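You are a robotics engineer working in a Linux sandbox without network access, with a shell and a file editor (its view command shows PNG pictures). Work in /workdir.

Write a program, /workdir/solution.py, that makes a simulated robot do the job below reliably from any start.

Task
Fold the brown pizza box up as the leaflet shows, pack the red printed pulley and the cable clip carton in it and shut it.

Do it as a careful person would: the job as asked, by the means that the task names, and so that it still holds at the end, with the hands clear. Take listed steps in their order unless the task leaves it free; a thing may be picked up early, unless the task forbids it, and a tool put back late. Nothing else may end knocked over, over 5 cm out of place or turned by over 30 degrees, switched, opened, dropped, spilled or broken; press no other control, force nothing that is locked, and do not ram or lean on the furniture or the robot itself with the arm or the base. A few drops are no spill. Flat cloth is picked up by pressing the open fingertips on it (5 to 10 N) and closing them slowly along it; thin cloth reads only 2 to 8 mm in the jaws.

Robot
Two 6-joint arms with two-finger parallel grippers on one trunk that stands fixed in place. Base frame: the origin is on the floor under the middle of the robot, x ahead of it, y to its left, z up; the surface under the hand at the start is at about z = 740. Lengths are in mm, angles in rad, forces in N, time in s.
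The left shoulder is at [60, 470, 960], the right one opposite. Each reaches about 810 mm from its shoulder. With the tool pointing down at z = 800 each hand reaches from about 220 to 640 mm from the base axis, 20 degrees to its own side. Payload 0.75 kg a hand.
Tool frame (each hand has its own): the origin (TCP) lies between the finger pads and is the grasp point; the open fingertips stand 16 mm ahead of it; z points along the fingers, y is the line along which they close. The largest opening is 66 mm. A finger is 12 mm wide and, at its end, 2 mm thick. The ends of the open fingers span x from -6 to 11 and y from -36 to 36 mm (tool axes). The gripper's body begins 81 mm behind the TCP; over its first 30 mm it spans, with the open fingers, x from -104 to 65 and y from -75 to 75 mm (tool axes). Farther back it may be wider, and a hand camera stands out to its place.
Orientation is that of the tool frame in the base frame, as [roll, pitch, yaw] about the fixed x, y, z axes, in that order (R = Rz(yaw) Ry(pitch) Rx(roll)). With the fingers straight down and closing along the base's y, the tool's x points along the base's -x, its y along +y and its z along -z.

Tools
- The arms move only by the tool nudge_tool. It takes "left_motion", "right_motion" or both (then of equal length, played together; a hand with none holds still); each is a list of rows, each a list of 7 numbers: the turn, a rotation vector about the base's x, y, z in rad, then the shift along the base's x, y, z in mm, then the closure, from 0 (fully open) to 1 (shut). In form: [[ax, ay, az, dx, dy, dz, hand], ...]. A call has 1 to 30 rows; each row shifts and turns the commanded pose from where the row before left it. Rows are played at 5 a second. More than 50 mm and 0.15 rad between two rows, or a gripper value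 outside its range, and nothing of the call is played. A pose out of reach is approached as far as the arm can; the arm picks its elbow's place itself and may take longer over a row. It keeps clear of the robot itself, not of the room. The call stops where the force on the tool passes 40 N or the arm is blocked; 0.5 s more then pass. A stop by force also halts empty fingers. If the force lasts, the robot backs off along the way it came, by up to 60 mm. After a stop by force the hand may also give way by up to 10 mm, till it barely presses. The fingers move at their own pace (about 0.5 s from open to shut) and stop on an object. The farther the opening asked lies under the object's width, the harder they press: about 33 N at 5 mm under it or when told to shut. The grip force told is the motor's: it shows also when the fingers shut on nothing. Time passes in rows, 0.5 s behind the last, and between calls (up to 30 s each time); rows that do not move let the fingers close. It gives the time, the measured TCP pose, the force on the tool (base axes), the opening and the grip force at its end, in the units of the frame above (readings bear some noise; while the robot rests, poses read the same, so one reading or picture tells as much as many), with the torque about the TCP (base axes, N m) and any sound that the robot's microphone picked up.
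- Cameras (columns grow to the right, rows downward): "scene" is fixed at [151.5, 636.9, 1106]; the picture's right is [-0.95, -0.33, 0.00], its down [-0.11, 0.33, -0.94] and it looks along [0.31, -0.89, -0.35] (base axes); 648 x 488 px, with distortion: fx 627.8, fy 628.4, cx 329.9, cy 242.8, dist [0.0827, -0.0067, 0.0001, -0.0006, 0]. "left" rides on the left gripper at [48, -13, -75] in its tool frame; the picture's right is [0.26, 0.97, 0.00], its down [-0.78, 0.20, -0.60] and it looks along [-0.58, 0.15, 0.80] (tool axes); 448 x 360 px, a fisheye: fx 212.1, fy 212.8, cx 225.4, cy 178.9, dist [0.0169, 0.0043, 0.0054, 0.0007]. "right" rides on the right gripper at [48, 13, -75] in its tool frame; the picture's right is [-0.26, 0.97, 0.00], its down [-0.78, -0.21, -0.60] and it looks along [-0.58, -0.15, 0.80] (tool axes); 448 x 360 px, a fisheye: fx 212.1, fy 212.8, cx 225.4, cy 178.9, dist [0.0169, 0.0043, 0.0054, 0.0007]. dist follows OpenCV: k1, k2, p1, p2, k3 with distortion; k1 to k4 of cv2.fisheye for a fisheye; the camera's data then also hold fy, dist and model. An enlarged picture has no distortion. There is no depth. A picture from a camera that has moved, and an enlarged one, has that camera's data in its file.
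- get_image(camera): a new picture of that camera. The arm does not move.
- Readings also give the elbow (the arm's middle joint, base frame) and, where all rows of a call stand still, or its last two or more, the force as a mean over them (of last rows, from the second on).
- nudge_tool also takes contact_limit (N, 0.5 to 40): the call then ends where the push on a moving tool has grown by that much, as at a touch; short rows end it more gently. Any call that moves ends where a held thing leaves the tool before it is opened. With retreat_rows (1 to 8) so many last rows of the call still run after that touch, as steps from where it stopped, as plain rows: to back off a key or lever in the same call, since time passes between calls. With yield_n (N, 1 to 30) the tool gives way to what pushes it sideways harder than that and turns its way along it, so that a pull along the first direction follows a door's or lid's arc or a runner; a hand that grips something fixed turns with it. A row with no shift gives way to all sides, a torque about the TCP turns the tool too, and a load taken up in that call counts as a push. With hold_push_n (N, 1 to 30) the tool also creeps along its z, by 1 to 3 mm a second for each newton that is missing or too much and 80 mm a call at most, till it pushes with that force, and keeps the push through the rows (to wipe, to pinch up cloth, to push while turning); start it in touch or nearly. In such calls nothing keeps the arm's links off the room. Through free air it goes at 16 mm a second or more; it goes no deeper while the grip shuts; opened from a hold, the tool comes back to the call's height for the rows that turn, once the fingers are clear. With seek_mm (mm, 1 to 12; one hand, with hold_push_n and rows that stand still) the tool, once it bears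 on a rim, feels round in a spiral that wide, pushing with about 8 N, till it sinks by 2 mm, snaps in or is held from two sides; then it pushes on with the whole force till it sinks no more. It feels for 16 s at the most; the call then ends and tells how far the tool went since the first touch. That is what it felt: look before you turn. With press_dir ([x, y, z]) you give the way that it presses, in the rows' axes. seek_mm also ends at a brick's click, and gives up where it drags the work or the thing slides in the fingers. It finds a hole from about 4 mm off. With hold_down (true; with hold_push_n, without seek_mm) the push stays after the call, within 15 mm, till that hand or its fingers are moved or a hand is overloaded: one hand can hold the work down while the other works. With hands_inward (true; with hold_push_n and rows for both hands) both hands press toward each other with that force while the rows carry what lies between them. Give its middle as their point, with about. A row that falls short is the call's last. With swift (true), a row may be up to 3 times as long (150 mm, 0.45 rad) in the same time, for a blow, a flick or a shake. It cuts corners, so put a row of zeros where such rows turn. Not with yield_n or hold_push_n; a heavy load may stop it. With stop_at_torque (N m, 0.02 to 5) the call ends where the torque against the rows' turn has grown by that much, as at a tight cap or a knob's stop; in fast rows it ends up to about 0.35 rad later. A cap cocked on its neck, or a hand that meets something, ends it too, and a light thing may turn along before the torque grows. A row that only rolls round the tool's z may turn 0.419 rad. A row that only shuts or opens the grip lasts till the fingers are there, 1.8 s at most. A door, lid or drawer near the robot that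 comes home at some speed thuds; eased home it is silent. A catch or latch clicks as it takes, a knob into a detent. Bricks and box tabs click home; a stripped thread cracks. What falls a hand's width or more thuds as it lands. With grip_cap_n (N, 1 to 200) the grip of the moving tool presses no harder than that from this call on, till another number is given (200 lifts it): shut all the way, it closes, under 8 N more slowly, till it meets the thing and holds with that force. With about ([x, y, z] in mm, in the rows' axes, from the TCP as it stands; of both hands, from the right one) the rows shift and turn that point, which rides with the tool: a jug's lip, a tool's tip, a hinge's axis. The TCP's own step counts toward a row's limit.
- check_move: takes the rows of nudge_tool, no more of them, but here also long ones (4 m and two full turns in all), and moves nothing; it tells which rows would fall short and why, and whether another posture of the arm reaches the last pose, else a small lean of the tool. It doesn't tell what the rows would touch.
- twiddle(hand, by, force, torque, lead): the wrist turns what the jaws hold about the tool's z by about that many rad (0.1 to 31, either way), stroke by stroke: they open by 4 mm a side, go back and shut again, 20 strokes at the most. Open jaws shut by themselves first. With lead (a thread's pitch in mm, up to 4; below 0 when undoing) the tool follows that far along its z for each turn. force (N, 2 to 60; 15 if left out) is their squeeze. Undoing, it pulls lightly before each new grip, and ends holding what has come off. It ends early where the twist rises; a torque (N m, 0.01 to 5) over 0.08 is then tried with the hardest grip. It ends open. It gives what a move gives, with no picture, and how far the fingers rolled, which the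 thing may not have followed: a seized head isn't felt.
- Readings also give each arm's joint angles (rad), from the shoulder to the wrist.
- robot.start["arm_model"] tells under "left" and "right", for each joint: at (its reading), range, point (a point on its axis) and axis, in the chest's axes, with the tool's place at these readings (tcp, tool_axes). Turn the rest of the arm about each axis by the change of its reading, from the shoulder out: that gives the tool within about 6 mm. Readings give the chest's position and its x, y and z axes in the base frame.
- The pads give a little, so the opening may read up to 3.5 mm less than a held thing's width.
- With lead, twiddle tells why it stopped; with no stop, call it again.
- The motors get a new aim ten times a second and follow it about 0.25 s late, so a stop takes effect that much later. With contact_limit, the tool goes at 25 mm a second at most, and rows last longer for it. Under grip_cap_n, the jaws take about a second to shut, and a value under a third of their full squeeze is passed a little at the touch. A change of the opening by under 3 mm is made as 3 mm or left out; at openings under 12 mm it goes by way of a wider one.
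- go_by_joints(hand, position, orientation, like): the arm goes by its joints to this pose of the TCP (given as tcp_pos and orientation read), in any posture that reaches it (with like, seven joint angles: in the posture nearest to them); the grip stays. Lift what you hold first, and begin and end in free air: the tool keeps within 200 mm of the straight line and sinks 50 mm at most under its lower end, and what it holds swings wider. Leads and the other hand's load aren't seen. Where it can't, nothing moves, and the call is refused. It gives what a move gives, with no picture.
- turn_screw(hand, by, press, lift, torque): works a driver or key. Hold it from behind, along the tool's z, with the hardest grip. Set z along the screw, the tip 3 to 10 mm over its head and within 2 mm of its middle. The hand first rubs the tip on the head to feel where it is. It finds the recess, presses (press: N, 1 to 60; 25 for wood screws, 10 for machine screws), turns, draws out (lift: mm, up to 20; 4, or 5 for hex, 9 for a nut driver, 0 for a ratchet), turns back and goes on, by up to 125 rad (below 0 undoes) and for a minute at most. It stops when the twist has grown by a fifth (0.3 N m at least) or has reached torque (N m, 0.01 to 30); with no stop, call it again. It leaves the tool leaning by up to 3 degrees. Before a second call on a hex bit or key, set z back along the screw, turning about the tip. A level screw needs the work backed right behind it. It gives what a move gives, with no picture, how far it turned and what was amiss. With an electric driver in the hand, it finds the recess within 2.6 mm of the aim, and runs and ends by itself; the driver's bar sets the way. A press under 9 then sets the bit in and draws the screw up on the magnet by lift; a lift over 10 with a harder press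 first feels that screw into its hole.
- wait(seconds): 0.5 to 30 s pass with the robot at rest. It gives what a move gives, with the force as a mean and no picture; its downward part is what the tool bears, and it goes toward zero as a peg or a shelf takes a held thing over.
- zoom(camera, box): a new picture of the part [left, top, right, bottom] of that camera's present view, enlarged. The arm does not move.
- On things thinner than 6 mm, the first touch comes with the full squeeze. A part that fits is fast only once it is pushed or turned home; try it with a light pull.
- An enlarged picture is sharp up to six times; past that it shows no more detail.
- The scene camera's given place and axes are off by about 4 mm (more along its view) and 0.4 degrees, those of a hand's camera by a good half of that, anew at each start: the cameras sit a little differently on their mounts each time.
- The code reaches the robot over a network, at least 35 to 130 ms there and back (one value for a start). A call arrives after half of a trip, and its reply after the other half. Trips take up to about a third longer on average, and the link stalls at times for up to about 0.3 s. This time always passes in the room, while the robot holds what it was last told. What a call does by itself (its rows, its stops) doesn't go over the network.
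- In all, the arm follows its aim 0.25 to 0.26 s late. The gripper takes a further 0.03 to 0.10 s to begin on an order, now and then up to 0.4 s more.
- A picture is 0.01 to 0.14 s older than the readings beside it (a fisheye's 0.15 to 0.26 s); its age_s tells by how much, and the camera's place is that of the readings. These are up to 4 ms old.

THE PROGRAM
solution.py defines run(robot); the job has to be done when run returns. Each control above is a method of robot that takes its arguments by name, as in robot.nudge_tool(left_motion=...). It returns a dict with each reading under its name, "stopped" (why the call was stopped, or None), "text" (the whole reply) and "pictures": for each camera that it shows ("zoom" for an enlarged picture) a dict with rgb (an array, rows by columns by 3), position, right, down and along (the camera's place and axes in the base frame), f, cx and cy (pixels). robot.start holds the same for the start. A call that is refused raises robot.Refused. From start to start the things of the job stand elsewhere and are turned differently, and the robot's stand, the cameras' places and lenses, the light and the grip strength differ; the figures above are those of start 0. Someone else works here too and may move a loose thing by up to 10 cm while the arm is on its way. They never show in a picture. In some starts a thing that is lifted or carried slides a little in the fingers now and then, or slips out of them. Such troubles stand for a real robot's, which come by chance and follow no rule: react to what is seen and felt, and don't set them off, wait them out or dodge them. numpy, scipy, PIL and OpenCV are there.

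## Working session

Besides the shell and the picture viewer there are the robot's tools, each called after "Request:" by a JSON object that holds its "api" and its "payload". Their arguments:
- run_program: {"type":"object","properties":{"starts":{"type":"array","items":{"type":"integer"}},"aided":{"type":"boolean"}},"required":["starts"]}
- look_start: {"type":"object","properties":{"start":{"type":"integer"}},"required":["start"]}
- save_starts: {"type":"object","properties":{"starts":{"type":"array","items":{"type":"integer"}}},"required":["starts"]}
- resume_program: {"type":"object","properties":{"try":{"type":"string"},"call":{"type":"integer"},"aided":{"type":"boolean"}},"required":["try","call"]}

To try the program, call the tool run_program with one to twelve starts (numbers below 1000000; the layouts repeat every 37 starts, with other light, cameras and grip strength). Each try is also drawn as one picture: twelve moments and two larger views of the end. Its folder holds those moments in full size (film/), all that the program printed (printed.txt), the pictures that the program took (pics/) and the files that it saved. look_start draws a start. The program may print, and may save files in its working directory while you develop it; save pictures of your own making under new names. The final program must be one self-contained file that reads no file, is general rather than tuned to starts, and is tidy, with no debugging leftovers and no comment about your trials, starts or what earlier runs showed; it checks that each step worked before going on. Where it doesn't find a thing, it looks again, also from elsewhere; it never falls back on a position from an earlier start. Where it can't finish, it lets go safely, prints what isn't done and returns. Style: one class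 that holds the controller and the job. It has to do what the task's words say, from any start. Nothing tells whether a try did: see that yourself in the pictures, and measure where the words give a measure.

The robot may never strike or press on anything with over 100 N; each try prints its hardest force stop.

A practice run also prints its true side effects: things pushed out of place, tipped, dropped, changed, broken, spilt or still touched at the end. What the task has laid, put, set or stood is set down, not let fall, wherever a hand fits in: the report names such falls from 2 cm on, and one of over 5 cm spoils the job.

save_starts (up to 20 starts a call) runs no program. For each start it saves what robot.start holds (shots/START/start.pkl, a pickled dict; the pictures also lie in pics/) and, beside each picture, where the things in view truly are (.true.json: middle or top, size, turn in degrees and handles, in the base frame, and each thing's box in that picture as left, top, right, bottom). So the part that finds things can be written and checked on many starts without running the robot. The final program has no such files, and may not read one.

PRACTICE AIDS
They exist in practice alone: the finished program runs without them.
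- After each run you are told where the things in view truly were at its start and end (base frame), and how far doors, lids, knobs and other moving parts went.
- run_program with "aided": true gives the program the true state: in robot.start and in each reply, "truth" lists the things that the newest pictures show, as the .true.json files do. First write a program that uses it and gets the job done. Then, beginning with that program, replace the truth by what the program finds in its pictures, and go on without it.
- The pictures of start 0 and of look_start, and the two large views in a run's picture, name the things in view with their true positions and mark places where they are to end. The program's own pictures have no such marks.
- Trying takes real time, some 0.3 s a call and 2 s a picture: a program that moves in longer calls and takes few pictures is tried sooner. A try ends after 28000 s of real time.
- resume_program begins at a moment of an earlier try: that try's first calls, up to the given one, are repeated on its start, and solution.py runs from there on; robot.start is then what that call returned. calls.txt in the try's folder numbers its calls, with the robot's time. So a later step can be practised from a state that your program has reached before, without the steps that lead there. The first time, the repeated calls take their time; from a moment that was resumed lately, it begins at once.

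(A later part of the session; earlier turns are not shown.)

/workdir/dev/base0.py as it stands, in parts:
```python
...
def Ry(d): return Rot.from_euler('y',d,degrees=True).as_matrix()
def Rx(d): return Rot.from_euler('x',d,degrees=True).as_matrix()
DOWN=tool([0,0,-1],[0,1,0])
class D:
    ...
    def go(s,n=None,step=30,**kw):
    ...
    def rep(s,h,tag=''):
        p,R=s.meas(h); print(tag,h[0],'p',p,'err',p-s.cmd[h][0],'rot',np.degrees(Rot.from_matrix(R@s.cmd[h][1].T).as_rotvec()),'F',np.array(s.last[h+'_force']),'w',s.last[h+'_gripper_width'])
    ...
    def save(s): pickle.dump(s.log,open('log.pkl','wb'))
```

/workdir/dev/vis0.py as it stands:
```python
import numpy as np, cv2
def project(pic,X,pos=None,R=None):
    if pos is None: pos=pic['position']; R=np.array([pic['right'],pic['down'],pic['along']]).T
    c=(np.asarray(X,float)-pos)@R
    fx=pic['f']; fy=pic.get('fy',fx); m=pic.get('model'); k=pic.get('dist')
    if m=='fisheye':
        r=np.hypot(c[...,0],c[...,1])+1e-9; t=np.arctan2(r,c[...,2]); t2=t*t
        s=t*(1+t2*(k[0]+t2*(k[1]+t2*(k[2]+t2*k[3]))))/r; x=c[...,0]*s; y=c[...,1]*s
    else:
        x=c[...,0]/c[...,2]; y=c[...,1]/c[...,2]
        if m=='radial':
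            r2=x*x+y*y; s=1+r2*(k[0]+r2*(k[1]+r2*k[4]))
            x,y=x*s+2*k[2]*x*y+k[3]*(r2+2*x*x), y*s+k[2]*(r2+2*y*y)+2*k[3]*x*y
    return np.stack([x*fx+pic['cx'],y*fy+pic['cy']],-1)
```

View /workdir/m3.png

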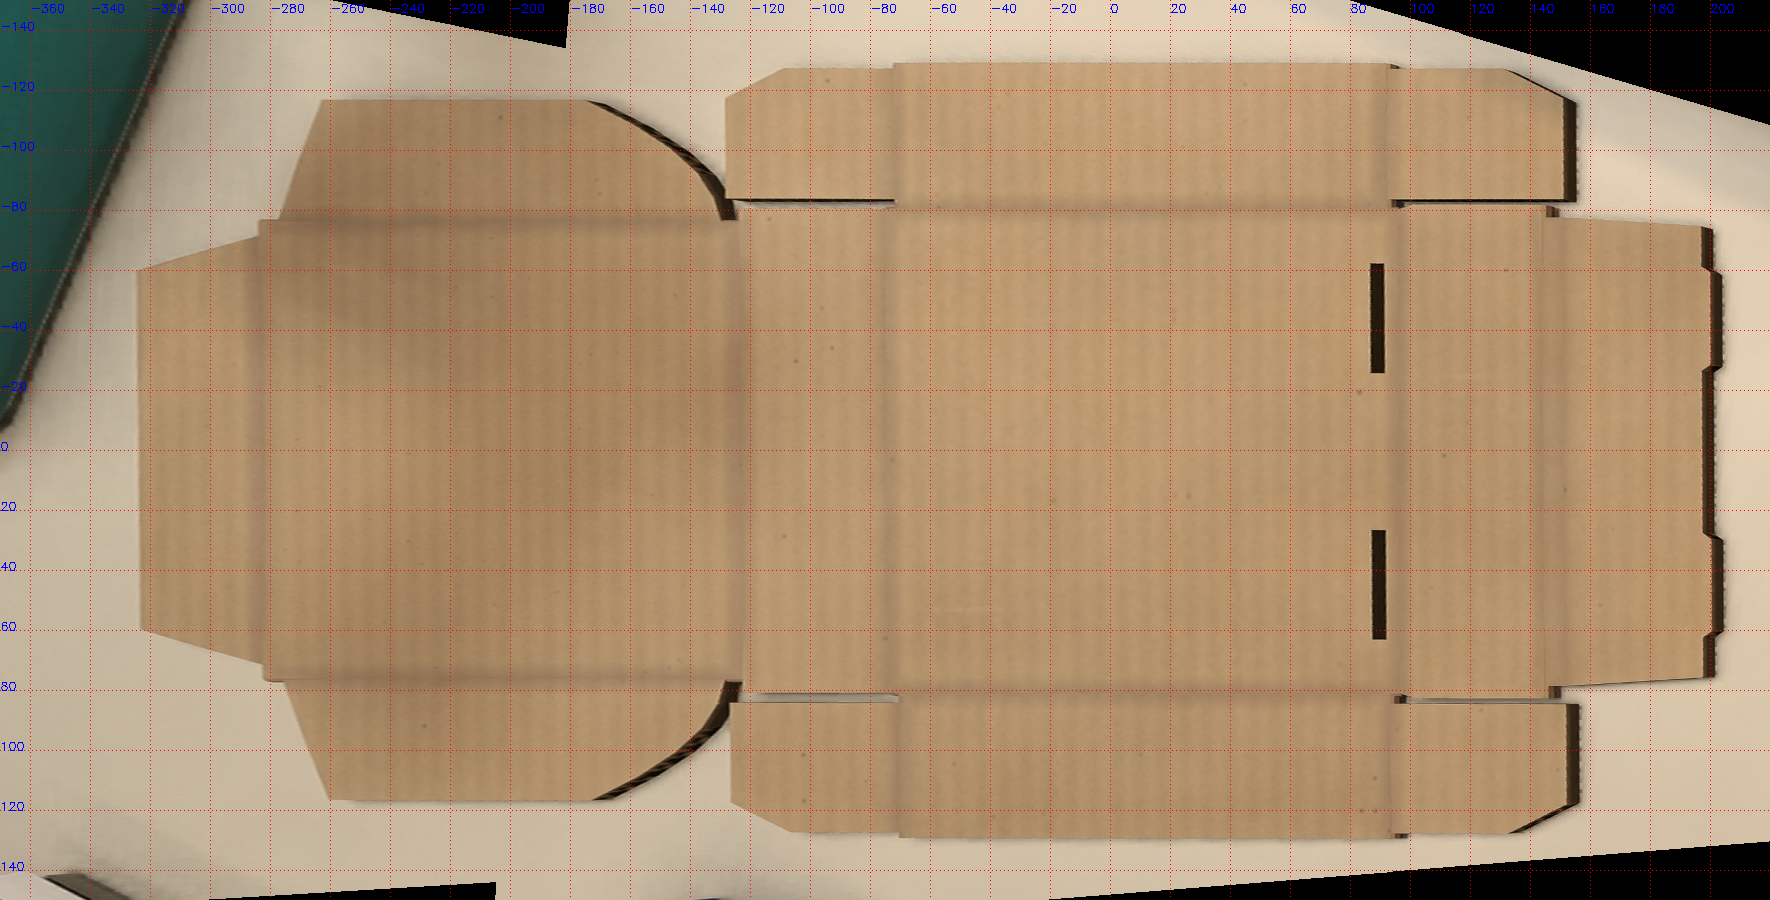

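```bash
cd /workdir; cat >> dev/vis0.py <<'EOF'
from scipy.spatial.transform import Rotation as Rot
HALF=[(0,189.1),(27,189.1),(28.5,192),(60,192),(61.5,189.1),(75.5,189.1),(78.7,139),(81.5,137),(84.5,137),(84.5,142.6),(118,142.6),(128.5,122.3),(128.5,84.5),(130.5,84.5),(130.5,-83.5),(128.5,-83.5),(128.5,-120.5),(118.5,-140.3),(84.5,-140.3),(82,-143),(89,-146.5),(100,-156),(110,-171),(118,-187.4),(118,-276.4),(77.5,-290.9),(77.5,-298.7),(72,-298.7),(60.5,-339),(0,-339)]
OUT=np.array(HALF+[(-x,y) for x,y in HALF[::-1][1:-1]],float)
def samples(poly,step=5,minlen=8):
    P=[];N=[]
    for a,b in zip(poly,np.roll(poly,-1,0)):
        L=np.linalg.norm(b-a)
        if L<minlen: continue
        n=max(1,int((L-3)/step)); t=(b-a)/L
        for u in (np.arange(n)+.5)/n: P.append(a+t*(1.5+u*(L-3))); N.append([-t[1],t[0]])
    return np.array(P),np.array(N)
def brown(rgb):
    f=rgb.astype('f4')+4
    return np.log(f[...,0]/f[...,2])
def fitcam(pic,Rb,cb,verbose=False):
    P,N=samples(OUT); P=np.c_[P,np.full(len(P),1.3)]@Rb.T+cb; N=np.c_[N,0*N[:,0]]@Rb.T
    B=cv2.GaussianBlur(brown(pic['rgb']),(0,0),0.8); V=pic['rgb'].max(2).astype('f4')
    ok=cv2.erode((V>75).astype('u1'),np.ones((5,5)))
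    pos=pic['position'].copy(); R=Rot.from_matrix(np.array([pic['right'],pic['down'],pic['along']]).T).as_matrix()
    for rng in (25,20,14,10,6,4,3,3):
        uv=project(pic,P,pos,R); T=np.cross(N,[0,0,1]); t=project(pic,P+T,pos,R)-uv; n=np.c_[-t[:,1],t[:,0]]; n/=np.linalg.norm(n,axis=1)[:,None]
        n*=np.sign(((project(pic,P+N,pos,R)-uv)*n).sum(1))[:,None]
        k=np.arange(-rng-2,rng+2.01,0.5); q=(uv[:,None]+n[:,None]*k[None,:,None]).astype('f4')
        b=cv2.remap(B,q[...,0],q[...,1],1); o=cv2.remap(ok,q[...,0],q[...,1],0)
        g=(b[:,:-6]-b[:,6:])*o[:,:-6]*o[:,6:]*o[:,3:-3]; g[g>0.6]=0; j=g[:,1:-1].argmax(1)+1; i=np.arange(len(j))
        a0,a1,a2=g[i,j-1],g[i,j],g[i,j+1]; off=k[j+3]+0.25*(a0-a2)/np.minimum(a0-2*a1+a2,-1e-6)
        good=(a1>0.1)&(a0>0)&(a2>0)
        tgt=uv+n*off[:,None]
        for it in range(4):
            f=lambda d:((project(pic,P,pos+d[:3],Rot.from_rotvec(d[3:]/200).as_matrix()@R)-tgt)*n).sum(1)[good]
            r=f(np.zeros(6)); J=np.array([f(e*.1)-r for e in np.eye(6)]).T/.1
            w=1/(1+(r/(rng/5))**2); H=J.T@(J*w[:,None])
            d=-np.linalg.solve(H+np.eye(6)*rng*.02,J.T@(w*r)); pos=pos+d[:3]; R=Rot.from_rotvec(d[3:]/200).as_matrix()@R
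    return pos,R,good.sum(),np.median(abs(r)),P,(good,tgt,n)
EOF
python3 - <<'EOF'
import sys; sys.path.insert(0,'dev')
from vis0 import *
import pickle, glob
from PIL import Image
np.set_printoptions(precision=1,suppress=True,linewidth=200)
L=pickle.load(open('runs/004_start0/log.pkl','rb'))
Rb=Rot.from_euler('z',23.7,degrees=True).as_matrix(); cb=np.array([380,-54,740.])
W=Image.new('RGB',(448*4,360*3));k=0
for l in L:
    if l['tag']=='cal':
        pic=l['pic'];h=l['cam']
        pos,R,n,res,P,_=fitcam(pic,Rb,cb)
        R0=np.array([pic['right'],pic['down'],pic['along']]).T
        dR=R@R0.T; p=np.array(l['read'][h+'_tcp_pos']); Rt=Rot.from_euler('xyz',l['read'][h+'_orientation']).as_matrix()
        w=Rot.from_matrix(dR).as_rotvec(degrees=True)
        print(h[0],n,round(res,2),'p',p,'cam',pos-pic['position'],'tcp',pos+dR@(p-pic['position'])-p,'rot',w,'tool',Rt.T@w, np.array(l['read'][h+'_joint angles']))
        im=pic['rgb'].copy()
        for u in project(pic,P): cv2.circle(im,tuple(u.astype(int)),0,(255,0,0))
        for u in project(pic,P,pos,R): cv2.circle(im,tuple(u.round().astype(int)),0,(0,0,255))
        if k not in(6,7,14): W.paste(Image.fromarray(im),((k-2*(k>7))%4*448,(k-2*(k>7))//4*360))
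        k+=1
W.save('m1.png')
EOF
```

```text
l 50 0.09 p [378.9 103.1 901.2] cam [-0.8  2.6  0.8] tcp [-1.3  2.2  0.3] rot [-0.5  0.4  0.4] tool [ 0.5  0.4 -0.4] [0.9 0.5 0.  1.4 0.  1.3 0.8]
l 137 0.13 p [378.8  60.4 854.8] cam [-1.7  1.6  1.1] tcp [-1.4  2.9  1. ] rot [ 1.  -0.2  0.1] tool [-1.  -0.2 -0. ] [0.8 0.5 0.  1.5 0.3 0.8 0.6]
l 112 0.11 p [418.1   4.6 849.2] cam [-1.   3.3 -2.5] tcp [-1.4  4.4 -3.4] rot [0.6 0.6 0.4] tool [-0.7  0.3 -0.5] [0.9 0.6 0.  1.5 0.4 0.4 0.6]
l 95 0.09 p [328.8  50.9 903.1] cam [-1.  -0.6 -2.6] tcp [-0.8 -0.9 -2.9] rot [-0.2 -0.3  0.3] tool [ 0.3  0.2 -0.3] [ 1.   0.6  0.   1.3 -0.   1.3  2.6]
l 197 0.1 p [328.1  51.5 901.9] cam [ 0.7  1.4 -4.2] tcp [ 1.8  0.9 -3.7] rot [-0.6  0.1  1.5] tool [ 0.1 -0.6 -1.5] [ 1.   0.6  0.   1.3  0.   1.3 -0.6]
l 158 0.1 p [327.    2.3 869.2] cam [ 3.1  1.1 -1.3] tcp [ 3.5  1.3 -1.6] rot [0.2 0.  0.3] tool [-0.1  0.2 -0.3] [ 1.   0.5  0.   1.5  0.4  0.8 -0.8]
l 134 0.09 p [328.3  51.5 901.4] cam [-1.8  2.9 -1.9] tcp [-1.4  1.9 -1.8] rot [-0.8 -0.3  0.1] tool [ 0.8 -0.3 -0.1] [ 1.   0.6  0.   1.3 -0.   1.3  1. ]
l 50 0.07 p [379.6 103.8 890.3] cam [-3.8 -1.7  1. ] tcp [-4.1 -2.1  0.7] rot [-0.6  0.2  0.4] tool [ 0.6  0.2 -0.4] [ 0.9  0.5  0.   1.4 -0.   1.3  0.9]
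r 128 0.14 p [ 395.7 -205.4  899.9] cam [-4.  -4.3 -0.3] tcp [-2.3 -3.   0.5] rot [-1.1 -0.7  3.3] tool [ 1.1 -0.7 -3.3] [0.7 0.3 0.  1.7 0.  1.2 0.7]
r 145 0.17 p [ 400.9 -124.1  852.8] cam [-2.5 -4.3  1.2] tcp [-1.9 -3.5  1.8] rot [-2.  -1.2  3.9] tool [ 2.   0.2 -4.1] [0.7 0.5 0.  1.7 0.4 0.8 0.4]
r 63 0.05 p [419.6 -51.2 851.1] cam [-5.2 -3.4  0.1] tcp [-5.7 -1.8  0.2] rot [-2.7 -1.1  3.6] tool [ 1.6  1.2 -4.1] [0.8 0.5 0.  1.7 0.7 0.3 0.3]
r 149 0.08 p [ 377.2 -154.7  887.5] cam [-0.1 -1.5 -0.1] tcp [-2.  -2.4 -0.8] rot [-0.9 -0.1  2.6] tool [ 0.2  1.  -2.6] [ 0.8  0.4  0.   1.5  0.   1.2 -0.8]
r 138 0.19 p [ 377.8 -153.   890.5] cam [-1.3 -1.6 -1.1] tcp [ 0.3 -0.2 -0.3] rot [-1.3 -0.6  3.7] tool [ 1.3 -0.7 -3.7] [0.8 0.4 0.  1.6 0.  1.2 0.8]
r 138 0.11 p [ 377.5 -153.9  895.1] cam [ 0.8  0.  -1.1] tcp [ 4.7 -2.4 -0. ] rot [-1.4 -0.5  3.8] tool [-0.6 -1.4 -3.7] [ 0.8  0.4  0.   1.5 -0.   1.2  2.4]
r 123 0.13 p [ 397.3 -202.5  892. ] cam [-2.6 -1.2 -1.8] tcp [-0.9 -0.3 -0.9] rot [-1.1 -0.8  2.9] tool [ 1.2 -0.8 -2.9] [0.7 0.4 0.  1.6 0.  1.1 0.7]
```

View /workdir/m1.png

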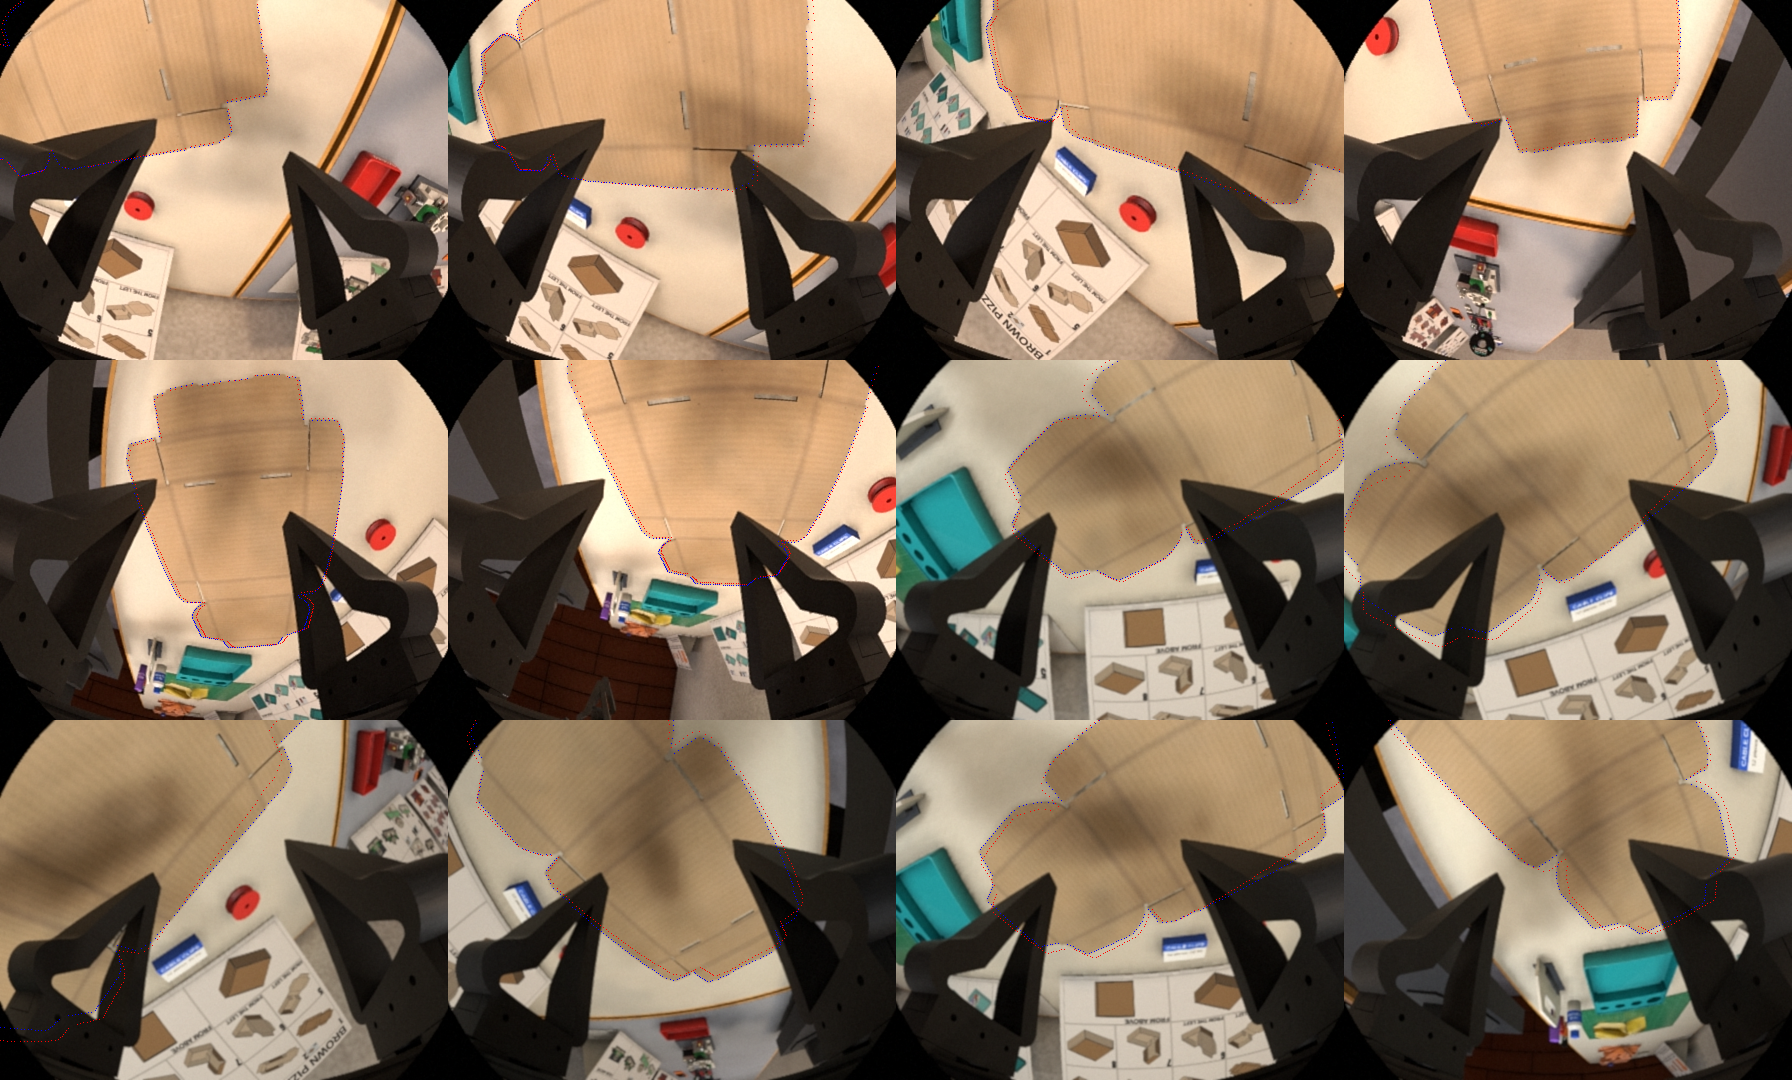

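```bash
cd /workdir
cd dev; cat > kin0.py <<'EOF'
class Kin:
    def __init__(s,m,chest):
        J=[0,1,3,4,5,6]
        s.q0=np.array(m['at'])[J]; s.rng=np.array(m['range'])[J]; s.pt=np.array(m['point'])[J]+chest; s.ax=np.array(m['axis'])[J]; s.ax/=np.linalg.norm(s.ax,axis=1)[:,None]
        s.p0=np.array(m['tcp'])+chest; s.R0=Rot.from_matrix(np.array(m['tool_axes']).T).as_matrix()
    def fk(s,q):
        R=np.eye(3);t=np.zeros(3);A=[];P=[]
        for a,p,d in zip(s.ax,s.pt,q-s.q0):
            A.append(R@a);P.append(R@p+t)
            r=cv2.Rodrigues(a*d)[0]; t=t+R@(p-r@p); R=R@r
        p=R@s.p0+t; A=np.array(A);P=np.array(P)
        return p,R@s.R0,np.vstack([np.cross(A,p-P).T,A.T])
    def ik(s,p,R,q):
        q=np.array(q,float)
        for i in range(40):
            p1,R1,J=s.fk(q); e=np.r_[p-p1,200*cv2.Rodrigues(R@R1.T)[0].ravel()]; J[3:]*=200
            if np.abs(e).max()<.01: break
            d=np.linalg.solve(J.T@J+np.eye(6)*4,J.T@e); q=q+d*min(1,.3/np.abs(d).max())
        return q,np.abs(e).max()
EOF
cat > e1.py <<'EOF'
def run(robot):
    d=D(robot); rs=np.random.RandomState(0); log=[]
    def rec(tag):
        log.append((tag,{h:list(v) for h,v in d.cmd.items()},{k:v for k,v in d.last.items() if k not in('pictures','truth')}))
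    base={'left':np.array([400,150,830.]),'right':np.array([400,-150,830.])}
    Rb={'left':Rx(-20)@DOWN,'right':Rx(20)@DOWN}
    for i in range(50):
        sc=[1,1,.3,.1][i%4]
        if sc==1: c={h:(base[h]+rs.uniform(-1,1,3)*[50,40,35],Rot.from_rotvec(rs.uniform(-1,1,3)*[.2,.3,.5]).as_matrix()@Rb[h],1) for h in base}
        else: c={h:(d.cmd[h][0]+rs.uniform(-1,1,3)*40*sc,Rot.from_rotvec(rs.uniform(-1,1,3)*.2*sc).as_matrix()@d.cmd[h][1],1) for h in base}
        d.go(**c); rec('free')
        if i%10==0:
            d.last=robot.wait(seconds=1); rec('wait')
    d.go(left=([420,170,790],Rb['left'],1),right=([380,-80,790],Rb['right'],1))
    for z in list(range(770,705,-5))+list(range(715,790,5)):
        d.go(left=([420,170,z],Rb['left'],1),right=([380,-80,z],Rb['right'],1)); rec('press'); d.rep('left',z); d.rep('right',z)
    pickle.dump((robot.start['arm_model'],log),open('log.pkl','wb'))
EOF
cat base0.py e1.py > ../solution.py
```

```text
(no output)
```

Request:
{"api": "run_program", "payload": {"starts": [0]}}

```text
start 0: the program ran to its end; ended at 97 s after 84 calls; force stops 2, the hardest at 46 N; side effects: none; picture: runs/006_start0/film.png
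truly, at the start (base frame, mm): brown pizza box middle [380.0, -54.0, 741.0], turned -156.0 degrees; red printed pulley middle [580.0, 16.0, 748.0], turned 78.0 degrees; brown pizza box inside top [381.0, -55.0, 743.0], turned -156.0 degrees; cable clip carton middle [602.0, -98.0, 748.0], turned 87.0 degrees; brown pizza box wall top middle [324.0, 74.0, 741.0], turned to -0.0 degrees (shut 90.0, open 0.0); brown pizza box inner wall middle [313.0, 99.0, 741.0], turned to 0.0 degrees (shut 90.0, open 0.0); brown pizza box front wall middle [335.0, 48.0, 741.0], turned to -0.0 degrees (shut 90.0, open 0.0); brown pizza box left front ear middle [432.0, 92.0, 741.0], turned to -0.0 degrees (shut 90.0, open 0.0); brown pizza box right front ear middle [238.0, 7.0, 741.0], turned to -0.0 degrees (shut 90.0, open 0.0); brown pizza box left side middle [477.0, -11.0, 741.0], turned to 0.0 degrees (shut 90.0, open 0.0); brown pizza box right side middle [283.0, -96.0, 741.0], turned to 0.0 degrees (shut 90.0, open 0.0); brown pizza box right back ear middle [327.0, -198.0, 741.0], turned to 0.0 degrees (shut 90.0, open 0.0); brown pizza box back wall middle [425.0, -155.0, 741.0], turned to -0.0 degrees (shut 90.0, open 0.0); brown pizza box right lid wing middle [381.0, -294.0, 741.0], turned to 0.0 degrees (shut 90.0, open 0.0); brown pizza box left back ear middle [522.0, -112.0, 741.0], turned to 0.0 degrees (shut 90.0, open 0.0); red scrap tray middle [455.0, 345.0, 754.0], turned -90.0 degrees
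truly, at the end (base frame, mm): brown pizza box middle [389.0, -41.0, 741.0], turned -157.0 degrees; red printed pulley middle [580.0, 16.0, 748.0], turned 78.0 degrees; brown pizza box inside top [389.0, -43.0, 743.0], turned -157.0 degrees; brown pizza box left front ear middle [442.0, 104.0, 742.0], turned to 0.0 degrees (shut 90.0, open 0.0); brown pizza box back wall middle [433.0, -143.0, 741.0], turned to -0.0 degrees (shut 90.0, open 0.0); brown pizza box right side middle [291.0, -83.0, 742.0], turned to 0.1 degrees (shut 90.0, open 0.0); brown pizza box inner wall middle [323.0, 112.0, 742.0], turned to -0.0 degrees (shut 90.0, open 0.0); brown pizza box wall top middle [334.0, 87.0, 742.0], turned to -0.0 degrees (shut 90.0, open 0.0); brown pizza box right back ear middle [335.0, -185.0, 742.0], turned to 0.1 degrees (shut 90.0, open 0.0); brown pizza box left side middle [486.0, 1.0, 742.0], turned to 0.0 degrees (shut 90.0, open 0.0); brown pizza box front wall middle [345.0, 61.0, 742.0], turned to 0.0 degrees (shut 90.0, open 0.0); brown pizza box left back ear middle [530.0, -101.0, 742.0], turned to 0.1 degrees (shut 90.0, open 0.0); brown pizza box right front ear middle [247.0, 20.0, 742.0], turned to -0.0 degrees (shut 90.0, open 0.0); red scrap tray middle [455.0, 345.0, 754.0], turned -90.0 degrees; brown pizza box lid middle [475.0, -241.0, 741.0], turned to 0.0 degrees (shut 90.0, open 0.0); brown pizza box right lid wing middle [388.0, -282.0, 741.0], turned to 0.0 degrees (shut 90.0, open 0.0)
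truly, parts that move: brown pizza box wall top turns from 90 (shut) to 0 (open) degrees: -0 at the start, -0 to -0 on the way, -0 at the end; brown pizza box inner wall turns from 90 (shut) to 0 (open) degrees: 0 at the start, 0 to 0 on the way, -0 at the end; brown pizza box front wall turns from 90 (shut) to 0 (open) degrees: -0 at the start, -0 to -0 on the way, 0 at the end; brown pizza box left front ear turns from 90 (shut) to 0 (open) degrees: -0 at the start, -0 to -0 on the way, 0 at the end; brown pizza box right front ear turns from 90 (shut) to 0 (open) degrees: -0 at the start, -0 to -0 on the way, -0 at the end; brown pizza box left side turns from 90 (shut) to 0 (open) degrees: 0 at the start, 0 to 0 on the way, 0 at the end; brown pizza box right side turns from 90 (shut) to 0 (open) degrees: 0 at the start, 0 to 0.1 on the way, 0.1 at the end; brown pizza box right back ear turns from 90 (shut) to 0 (open) degrees: 0 at the start, 0 to 0.1 on the way, 0.1 at the end
17.3 167.9 771.3] err [-2.7 -2.1 36.3] rot [-0.9  1.6 -1. ] F [ 1.5 -1.1 -3.7] w 0.0
735 r p [383.8 -72.6 773.9] err [ 3.8  7.4 38.9] rot [ 2.3 -1.  -0.3] F [ 1.7  2.  -3.3] w 0.0
   ! stops so far: 2, the hardest at 46 N
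740 l p [417.2 167.8 775.5] err [-2.8 -2.2 35.5] rot [-0.9  1.7 -1. ] F [ 2.5 -0.9 -3.4] w 0.0
740 r p [383.1 -73.3 777.4] err [ 3.1  6.7 37.4] rot [ 2.1 -0.8 -0.2] F [ 2.1  0.7 -4. ] w 0.0
   ! stops so far: 2, the hardest at 46 N
745 l p [416.7 168.  780.2] err [-3.3 -2.  35.2] rot [-0.8  1.8 -1.1] F [ 1.2 -0.4 -3.6] w 0.0
745 r p [383.2 -73.1 783.2] err [ 3.2  6.9 38.2] rot [ 2.1 -0.8 -0.4] F [ 0.9  0.7 -3. ] w 0.0
   ! stops so far: 2, the hardest at 46 N
750 l p [416.8 168.3 784.9] err [-3.2 -1.7 34.9] rot [-0.8  1.8 -1.1] F [ 1.4 -1.5 -3.8] w 0.0
750 r p [383.3 -72.9 788.1] err [ 3.3  7.1 38.1] rot [ 2.2 -0.9 -0.3] F [ 1.8  2.2 -2.9] w 0.0
   ! stops so far: 2, the hardest at 46 N
755 l p [416.5 168.2 789.4] err [-3.5 -1.8 34.4] rot [-0.8  1.8 -1.1] F [ 1.  -0.4 -3.7] w 0.0
755 r p [383.2 -73.5 792.1] err [ 3.2  6.5 37.1] rot [ 2.1 -0.8 -0.4] F [-0.4  0.3 -3.6] w 0.0
   ! stops so far: 2, the hardest at 46 N
760 l p [416.3 168.5 795.1] err [-3.7 -1.5 35.1] rot [-0.8  1.8 -1.1] F [ 0.9 -0.3 -3.2] w 0.0
760 r p [382.8 -73.7 796.7] err [ 2.8  6.3 36.7] rot [ 2.  -0.8 -0.3] F [-0.3  0.6 -2.4] w 0.0
   ! stops so far: 2, the hardest at 46 N
765 l p [415.9 168.6 799. ] err [-4.1 -1.4 34. ] rot [-0.7  1.9 -1.1] F [ 0.3 -0.2 -4.2] w 0.0
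765 r p [383.5 -73.1 801.5] err [ 3.5  6.9 36.5] rot [ 2.  -0.7 -0.3] F [ 1.1  0.  -3.4] w 0.0
   ! stops so far: 2, the hardest at 46 N
770 l p [416.1 168.4 803.4] err [-3.9 -1.6 33.4] rot [-0.7  2.  -1.1] F [ 0.2 -0.2 -3.4] w 0.0
770 r p [383.3 -73.1 806.9] err [ 3.3  6.9 36.9] rot [ 2.  -0.7 -0.4] F [ 0.3  1.  -2.7] w 0.0
   ! stops so far: 2, the hardest at 46 N
775 l p [416.6 168.4 808.9] err [-3.4 -1.6 33.9] rot [-0.8  1.9 -1. ] F [ 1.2 -1.  -3.8] w 0.0
775 r p [383.1 -73.1 811.1] err [ 3.1  6.9 36.1] rot [ 2.  -0.7 -0.4] F [-0.1  0.7 -4.1] w 0.0
   ! stops so far: 2, the hardest at 46 N
780 l p [416.1 168.5 814.1] err [-3.9 -1.5 34.1] rot [-0.7  2.  -1.2] F [ 0.5 -0.4 -4.6] w 0.0
780 r p [383.5 -72.8 815.7] err [ 3.5  7.2 35.7] rot [ 2.  -0.7 -0.4] F [ 1.1  0.6 -4.6] w 0.0
   ! stops so far: 2, the hardest at 46 N
785 l p [416.5 168.4 819.2] err [-3.5 -1.6 34.2] rot [-0.7  1.9 -1. ] F [-0.1  0.  -3.2] w 0.0
785 r p [384.  -72.2 821.4] err [ 4.   7.8 36.4] rot [ 2.  -0.7 -0.4] F [ 0.4  0.  -3.2] w 0.0
```

```bash
cd /workdir; f=$(ls -d runs/* | tail -1); grep -E '!|7[0-9]0 ' $f/printed.txt | cut -c1-150| head -36; cat > dev/an1.py <<'EOF'
import glob
exec(open('dev/base0.py').read()); exec(open('dev/kin0.py').read())
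m,log=pickle.load(open(sorted(glob.glob('runs/*/log.pkl'))[-1],'rb'))
for h in ['left','right']:
    K=Kin(m[h],np.array([0,0,960.])); prev=None; rows=[]
    for tag,cmd,r in log:
        q=np.array(r[h+'_joint angles'])[[0,1,3,4,5,6]]
        pm,Rm=np.array(r[h+'_tcp_pos']),Rot.from_euler('xyz',r[h+'_orientation']).as_matrix()
        qm,_=K.ik(pm,Rm,q)
        qc,e=K.ik(*cmd[h],q); p,R,J=K.fk(q)
        tau=J[:3].T@r[h+'_force']/1000+J[3:].T@r[h+'_ft_torque']
        if prev is not None: rows.append((tag,(q-prev)*1000,(qm-qc)*1000,tau,np.linalg.norm(p-pm)))
        prev=q
    F=[x for x in rows if x[0]=='free']
    dq=np.array([x[1] for x in F]); er=np.array([x[2] for x in F]); tau=np.array([x[3] for x in F])
    print(h,'fk err',max(x[4] for x in rows))
    for j in range(6):
        a=dq[:,j]>3;b=dq[:,j]<-3
        print(j,'up %.1f+-%.1f down %.1f+-%.1f'%(er[a,j].mean(),er[a,j].std(),er[b,j].mean(),er[b,j].std()),'tau up %.2f down %.2f'%(tau[a,j].mean(),tau[b,j].mean()), 'k',np.polyfit(np.array([x[2][j] for x in rows])/1000,[x[3][j] for x in rows],1).round(2))
    print([x[1].round().tolist() for x in rows if x[0]=='wait'])
EOF
python3 dev/an1.py
```

```text
770 l p [415.9 169.  775.4] err [-4.1 -1.   5.4] rot [ 0.7  1.1 -0.7] F [-2.8  1.9  1.6] w 0.0
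770 r p [376.1 -82.8 771.9] err [-3.9 -2.8  1.9] rot [-0.1  0.1  0. ] F [-1.5 -1.2  2.6] w 0.0
760 l p [416.2 168.6 765.4] err [-3.8 -1.4  5.4] rot [ 0.6  1.  -0.7] F [-1.3  2.   1.8] w 0.0
760 r p [376.2 -82.8 761.3] err [-3.8 -2.8  1.3] rot [-0.1  0.1 -0.1] F [-0.8 -1.8  0.8] w 0.0
750 l p [416.4 168.6 756. ] err [-3.6 -1.4  6. ] rot [ 0.6  1.  -0.7] F [-2.5  1.7  1.8] w 0.0
750 r p [376.8 -81.5 759. ] err [-3.2 -1.5  9. ] rot [ 0.4 -0.  -0.2] F [-5.  -7.1 14.1] w 0.0
740 l p [416.7 168.4 754.9] err [-3.3 -1.6 14.9] rot [ 0.2  1.  -0.8] F [-13.6  10.5  22.8] w 0.0
740 r p [380.4 -77.6 758.6] err [ 0.4  2.4 18.6] rot [ 1.3 -0.7 -0.3] F [ -7.7 -11.2  24.7] w 0.0
   ! stops so far: 1, the hardest at 46 N
   ! stopped in row 1 (left hand): the force on the tool passed its limit at 46 N (the readings are from after the stop); the commanded pose is now th
730 l p [418.9 166.3 757.3] err [-1.1 -3.7 27.3] rot [-0.6  0.7 -0.8] F [ 0.4 -0.7  0.2] w 0.0
730 r p [382.4 -74.4 759.5] err [ 2.4  5.6 29.5] rot [ 2.  -1.  -0.4] F [-1.2 -0.8  4.2] w 0.0
   ! stops so far: 1, the hardest at 46 N
   ! stops so far: 1, the hardest at 46 N
720 l p [418.8 166.5 755.3] err [-1.2 -3.5 35.3] rot [-0.8  0.7 -1.1] F [-8.6  6.5 16.2] w 0.3
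720 r p [383.6 -73.1 759.2] err [ 3.6  6.9 39.2] rot [ 2.3 -1.4 -0.2] F [-2.  -3.7  9.8] w 0.0
   ! stops so far: 1, the hardest at 46 N
   ! stops so far: 2, the hardest at 46 N
   ! stopped in row 1 (left hand): the force on the tool passed its limit at 43 N (the readings are from after the stop); the commanded pose is now th
710 l p [418.7 166.3 755.5] err [-1.3 -3.7 45.5] rot [-1.3  1.  -1.1] F [-2.6  2.1  5. ] w 0.0
710 r p [385.9 -70.3 759.4] err [ 5.9  9.7 49.4] rot [ 3.2 -1.7 -0.4] F [-1.4 -1.9  5.6] w 0.0
   ! stops so far: 2, the hardest at 46 N
   ! stops so far: 2, the hardest at 46 N
720 l p [416.8 168.1 755.7] err [-3.2 -1.9 35.7] rot [-0.9  1.7 -1.2] F [ 0.9 -2.  -3.3] w 0.0
720 r p [384.  -72.1 760. ] err [ 4.   7.9 40. ] rot [ 2.5 -1.2 -0.4] F [ 1.9  1.4 -3.1] w 0.0
   ! stops so far: 2, the hardest at 46 N
   ! stops so far: 2, the hardest at 46 N
730 l p [417.3 167.8 765.8] err [-2.7 -2.2 35.8] rot [-0.9  1.6 -1. ] F [ 2.7 -1.4 -4. ] w 0.0
730 r p [383.8 -72.3 769.4] err [ 3.8  7.7 39.4] rot [ 2.4 -1.  -0.4] F [ 2.3  2.5 -3.5] w 0.0
   ! stops so far: 2, the hardest at 46 N
   ! stops so far: 2, the hardest at 46 N
740 l p [417.2 167.8 775.5] err [-2.8 -2.2 35.5] rot [-0.9  1.7 -1. ] F [ 2.5 -0.9 -3.4] w 0.0
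740 r p [383.1 -73.3 777.4] err [ 3.1  6.7 37.4] rot [ 2.1 -0.8 -0.2] F [ 2.1  0.7 -4. ] w 0.0
   ! stops so far: 2, the hardest at 46 N
   ! stops so far: 2, the hardest at 46 N
750 l p [416.8 168.3 784.9] err [-3.2 -1.7 34.9] rot [-0.8  1.8 -1.1] F [ 1.4 -1.5 -3.8] w 0.0
left fk err 1.1741858785980246
0 up -1.9+-2.3 down 5.7+-2.7 tau up -0.16 down 0.07 k [ 9.6 -0.1]
1 up -9.4+-3.2 down 14.4+-5.9 tau up 0.01 down 0.58 k [11.2  0.2]
2 up -19.1+-5.7 down -5.7+-4.9 tau up -0.79 down 1.14 k [54.2  0.7]
3 up -37.6+-56.1 down -40.6+-114.2 tau up 0.01 down -0.05 k [-0.2 -0. ]
4 up 24.5+-5.7 down 33.5+-8.0 tau up 0.36 down -0.38 k [-1.1  0.1]
5 up 37.9+-108.7 down 40.1+-52.8 tau up 0.01 down -0.01 k [ 0. -0.]
[[0.0, 1.0, 7.0, 9.0, -12.0, -9.0], [0.0, -3.0, 0.0, 2.0, 0.0, 0.0], [0.0, 1.0, -5.0, 0.0, 2.0, 0.0], [0.0, -1.0, 0.0, 0.0, 2.0, 0.0], [0.0, 0.0, 0.0, 0.0, 0.0, 0.0]]
right fk err 1.064879105869759
0 up -0.6+-3.4 down 2.6+-3.0 tau up -0.09 down 0.08 k [22.  -0.1]
1 up -15.0+-2.2 down 10.8+-4.5 tau up 0.00 down 0.50 k [13.1  0. ]
2 up 8.8+-4.7 down 27.0+-3.5 tau up -1.10 down 1.17 k [35.1 -0.5]
3 up 6.2+-9.4 down 4.0+-12.9 tau up -0.08 down -0.02 k [ 1.8 -0. ]
4 up -11.3+-4.5 down -0.8+-4.6 tau up 0.30 down -0.24 k [-7.2  0.1]
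5 up 3.1+-12.5 down -0.8+-9.1 tau up 0.01 down -0.02 k [ 1. -0.]
[[-2.0, 0.0, 0.0, 5.0, -3.0, -5.0], [0.0, 0.0, 0.0, 0.0, 0.0, 0.0], [-2.0, 0.0, 0.0, 0.0, 0.0, -1.0], [0.0, 0.0, -3.0, 2.0, 3.0, 0.0], [0.0, -2.0, 1.0, 2.0, -4.0, -2.0]]
```

```bash
cd /workdir; f=$(ls -d runs/* | tail -1); grep -E 'stopped' $f/printed.txt | head -1; head -5 $f/printed.txt | cut -c1-200; cat > dev/an1.py <<'EOF'
import glob
exec(open('dev/base0.py').read()); exec(open('dev/kin0.py').read())
m,log=pickle.load(open(sorted(glob.glob('runs/*/log.pkl'))[-1],'rb'))
for h in ['left','right']:
    K=Kin(m[h],np.array([0,0,960.])); prev=None; rows=[]
    for tag,cmd,r in log:
        q=np.array(r[h+'_joint angles'])[[0,1,3,4,5,6]]
        pm,Rm=np.array(r[h+'_tcp_pos']),Rot.from_euler('xyz',r[h+'_orientation']).as_matrix()
        qm,_=K.ik(pm,Rm,q)
        qc,e=K.ik(*cmd[h],q); p,R,J=K.fk(q)
        tau=J[:3].T@r[h+'_force']/1000+J[3:].T@r[h+'_ft_torque']
        if prev is not None and len(rows)<16: rows.append(1); print(h[0],tag,((q-prev)*1000).round(),((qm-qc)*1000).round(),tau,pm-cmd[h][0],q[4].round(2))
        prev=q
EOF
python3 dev/an1.py | sed 's/\. / /g; s/  */ /g'
```

```text
   ! stopped in row 1 (left hand): the force on the tool passed its limit at 46 N (the readings are from after the stop); the commanded pose is now the measured one
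770 l p [415.9 169.  775.4] err [-4.1 -1.   5.4] rot [ 0.7  1.1 -0.7] F [-2.8  1.9  1.6] w 0.0
770 r p [376.1 -82.8 771.9] err [-3.9 -2.8  1.9] rot [-0.1  0.1  0. ] F [-1.5 -1.2  2.6] w 0.0
765 l p [416.4 168.9 770.2] err [-3.6 -1.1  5.2] rot [ 0.6  1.  -0.6] F [-1.9  1.1  1.5] w 0.0
765 r p [376.3 -82.8 766.4] err [-3.7 -2.8  1.4] rot [-0.1  0.1 -0.1] F [ 0.1 -1.3  2. ] w 0.0
760 l p [416.2 168.6 765.4] err [-3.8 -1.4  5.4] rot [ 0.6  1.  -0.7] F [-1.3  2.   1.8] w 0.0
l wait [ 0 1 7 9 -12 -9.] [ 1 -17 7 0 1 4.] [ 0.2 -0.7 -0.7 0.1 -0.1 0 ] [-0.9 0.1 5.9] 0.65
l free [ 8 -1 293 1103 -534 -1024.] [ 0 -17 -10 -293 8 277.] [ 0.2 0.1 0 -0 0.2 -0 ] [-0.1 -2.2 6.9] 0.12
l free [ 18 0 12 -265 -28 269.] [ -6 -23 -10 -420 24 415.] [-0.2 -0.3 0 0 0 0 ] [ 1 -1.6 9.2] 0.09
l free [ 5 1 4 -103 -11 99.] [ -2 -12 -8 -358 20 356.] [-0.2 0.5 -0.2 0 -0 0 ] [-0.6 -0.9 4.3] 0.08
l free [ -66 257 -703 -576 1201 176.] [ -2 -11 1 -2 18 8.] [ 0.6 0.3 1.3 -0.1 0.8 0 ] [-1.5 1.9 5.3] 1.28
l free [ 129 -263 478 134 -761 4.] [ -4 10 -18 -32 44 31.] [-0.6 0.4 -0.9 -0 -0.6 -0 ] [-2.4 1.4 -2.3] 0.52
l free [ -35 -4 3 129 -5 -196.] [ 7 5 -13 -50 24 51.] [-0.2 0.6 -0.9 0.1 -0.6 -0 ] [-3.3 -0.9 -1.3] 0.52
l free [ 0 0 2 28 -7 -8.] [ 6 3 -16 -62 29 62.] [-0.5 0.6 -0.8 -0 -0.5 -0.1] [-3.2 -0.8 -0.2] 0.51
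l free [-100 187 -384 -127 501 169.] [ 5 -11 2 -7 15 13.] [ 0.2 -0.1 0.9 -0.1 0.6 0 ] [-3.9 -0.3 4.7] 1.01
l free [ 20 -81 185 -346 -5 230.] [ -4 15 -18 6 35 -5.] [-0.1 0.4 -1.3 0.2 -0.9 0 ] [-1.8 0.7 -1.4] 1.0
l free [ 1 -10 -19 -38 31 46.] [ -3 17 -10 -3 32 -1.] [-0.3 0.8 -0.1 -0.2 -0.4 -0 ] [-3.4 3.4 -4.3] 1.03
l wait [ 0 -3 0 2 0 0.] [ -3 15 -11 -2 33 -1.] [-0.4 0.5 -0.3 -0.2 -0.4 -0 ] [-3.3 2.9 -3.1] 1.03
l free [ 7 -2 0 0 0 14.] [ -5 16 -14 -1 32 -1.] [-0.4 0.3 -0.7 -0.1 -0.7 -0 ] [-1.8 2.7 -3.1] 1.03
l free [ 4 117 -112 -91 -168 710.] [-3 -8 -5 3 33 -9.] [0.4 0.3 1.3 0 0.9 0 ] [-2.6 2.1 4.7] 0.87
l free [-121 0 26 476 51 -956.] [ 5 1 -10 -18 23 23.] [ 0.3 0.2 0.7 -0.2 0.3 -0 ] [-2.9 -0.5 1 ] 0.92
l free [ -3 10 -19 51 9 -102.] [ 6 -10 -7 -24 28 34.] [ 0.7 -0.3 1.2 -0.2 1 -0 ] [-4.5 -0.4 5 ] 0.93
r wait [-2 0 0 5 -3 -5.] [ 5 -14 22 1 -9 4.] [ 0.1 -0.2 0.7 -0.1 0.6 -0 ] [-4.7 -1 0.6] 1.07
r free [ -78 2 24 148 -128 -475.] [ 0 -12 17 10 -4 -0.] [-0.3 -1 -0.8 0.1 -0.1 -0 ] [-3.4 -0.7 1.9] 0.94
r free [ 23 0 46 2 -73 -33.] [ -4 12 14 13 0 -10.] [-0.2 0.3 -1.2 0.1 -0.8 -0 ] [-4 -3.3 -9.4] 0.87
r free [ 0 -5 10 0 -17 7.] [ 1 21 3 7 6 1.] [-0.1 0.4 -1.2 0.2 -0.8 -0 ] [ -4.4 -0.8 -10.9] 0.85
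r free [ 80 -187 337 -353 -196 820.] [ 0 8 9 -4 -3 5.] [-0.1 0.5 -1 0.1 -0.6 0 ] [-2.7 -2.9 -5.9] 0.66
r free [-169 267 -525 123 608 -307.] [ 1 -18 30 -2 -17 5.] [ 0.5 0.3 1.3 -0.1 0.8 0 ] [-3.6 -2.6 0.1] 1.26
r free [ 0 -12 66 -23 -61 -26.] [-4 16 10 10 -1 5.] [-0.5 -0 -1.6 0.1 -1.1 0 ] [-3.7 -2.3 -9.1] 1.2
r free [ 1 -7 23 0 -30 -6.] [-6 15 10 1 -0 -4.] [-0.2 0 -1.8 0.1 -1.3 -0 ] [-2.8 -4.4 -9 ] 1.17
r free [ 107 42 35 171 -313 -178.] [ -4 -13 15 -2 1 1.] [-0.1 -0.2 -0 -0 0.1 -0 ] [-1.3 -3.8 2.2] 0.86
r free [-128 0 -105 23 350 -127.] [ -5 -0 35 6 -21 -7.] [-0 0.9 0.8 -0.3 0.1 -0 ] [-4.5 -4.8 -8.8] 1.21
r free [ 9 -21 28 -9 12 30.] [ -6 13 17 10 -11 -4.] [-0.5 0.4 -1.5 0.2 -1.4 0 ] [-2.4 -2.9 -9.5] 1.22
r wait [0 0 0 0 0 0.] [ -6 12 17 10 -10 -4.] [-0.3 0.5 -1.4 0.2 -1.4 -0 ] [-2.6 -3.1 -9.4] 1.22
r free [ 0 -4 0 -12 10 0.] [ -6 9 33 9 -16 0.] [-0.4 1.4 0.5 -0.2 -0.4 0 ] [ -5.4 -5.2 -12.1] 1.23
r free [ 230 -129 450 84 -747 -283.] [ -1 11 14 21 -1 -13.] [-0.2 0.4 -1.2 0.1 -0.7 -0 ] [-5.3 -3.6 -8 ] 0.48
r free [ -27 -89 -12 -140 -152 550.] [ 6 12 28 24 -12 -16.] [-0.2 1.4 0.4 -0 0.1 0 ] [ -9.2 -3.3 -13.6] 0.33
r free [-35 0 0 120 -15 -75.] [ 3 4 11 -2 -2 2.] [-0.2 0.2 -0.6 -0 -0.2 -0 ] [-4.1 -1.5 -5.6] 0.32
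```

```bash
cd /workdir/dev; cat > e1.py <<'EOF'
import time
def run(robot):
    d=D(robot); rs=np.random.RandomState(0); log=[]; t0=time.time()
    def rec(tag):
        d.last=robot.wait(seconds=.6)
        log.append((tag,{h:list(v) for h,v in d.cmd.items()},{k:v for k,v in d.last.items() if k not in('pictures','truth')}))
    d.go(right=([300,-330,1000],DOWN,0))
    for P,R in (([520,190,800],DOWN),([240,170,800],Rx(15)@Ry(-20)@DOWN),([560,130,800],Rx(-20)@Ry(-20)@DOWN)):
        P=np.array(P,float)
        d.go(left=(P+[0,0,80],R,1))
        r=robot.go_by_joints(hand='left',position=P.tolist(),orientation=Rot.from_matrix(R).as_euler('xyz').tolist()); d.cmd['left']=[P,R]; d.last=r; d.rep('left')
        z=775
        while True:
            d.go(left=([P[0],P[1],z],R,1)); rec('down')
            if d.last['left_force'][2]>16: break
            z-=2 if z<765 else 5
        for o in ([2,0,0],[0,2,0],[-2,0,0],[0,-2,0],[0,0,-2],[0,0,2]):
            d.go(left=(np.array([P[0],P[1],z])+o,R,1)); rec('lat')
        for i in range(10):
            z+=2; d.go(left=([P[0],P[1],z],R,1)); rec('up')
        d.go(left=(P+[0,0,80],R,1))
    pickle.dump((robot.start['arm_model'],log),open('log.pkl','wb'))
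    import os
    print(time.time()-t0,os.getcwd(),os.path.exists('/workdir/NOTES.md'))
    robot.zoom(camera='scene',box=[0,0,60,40])
EOF
cat base0.py e1.py > ../solution.py
```

```text
(no output)
```

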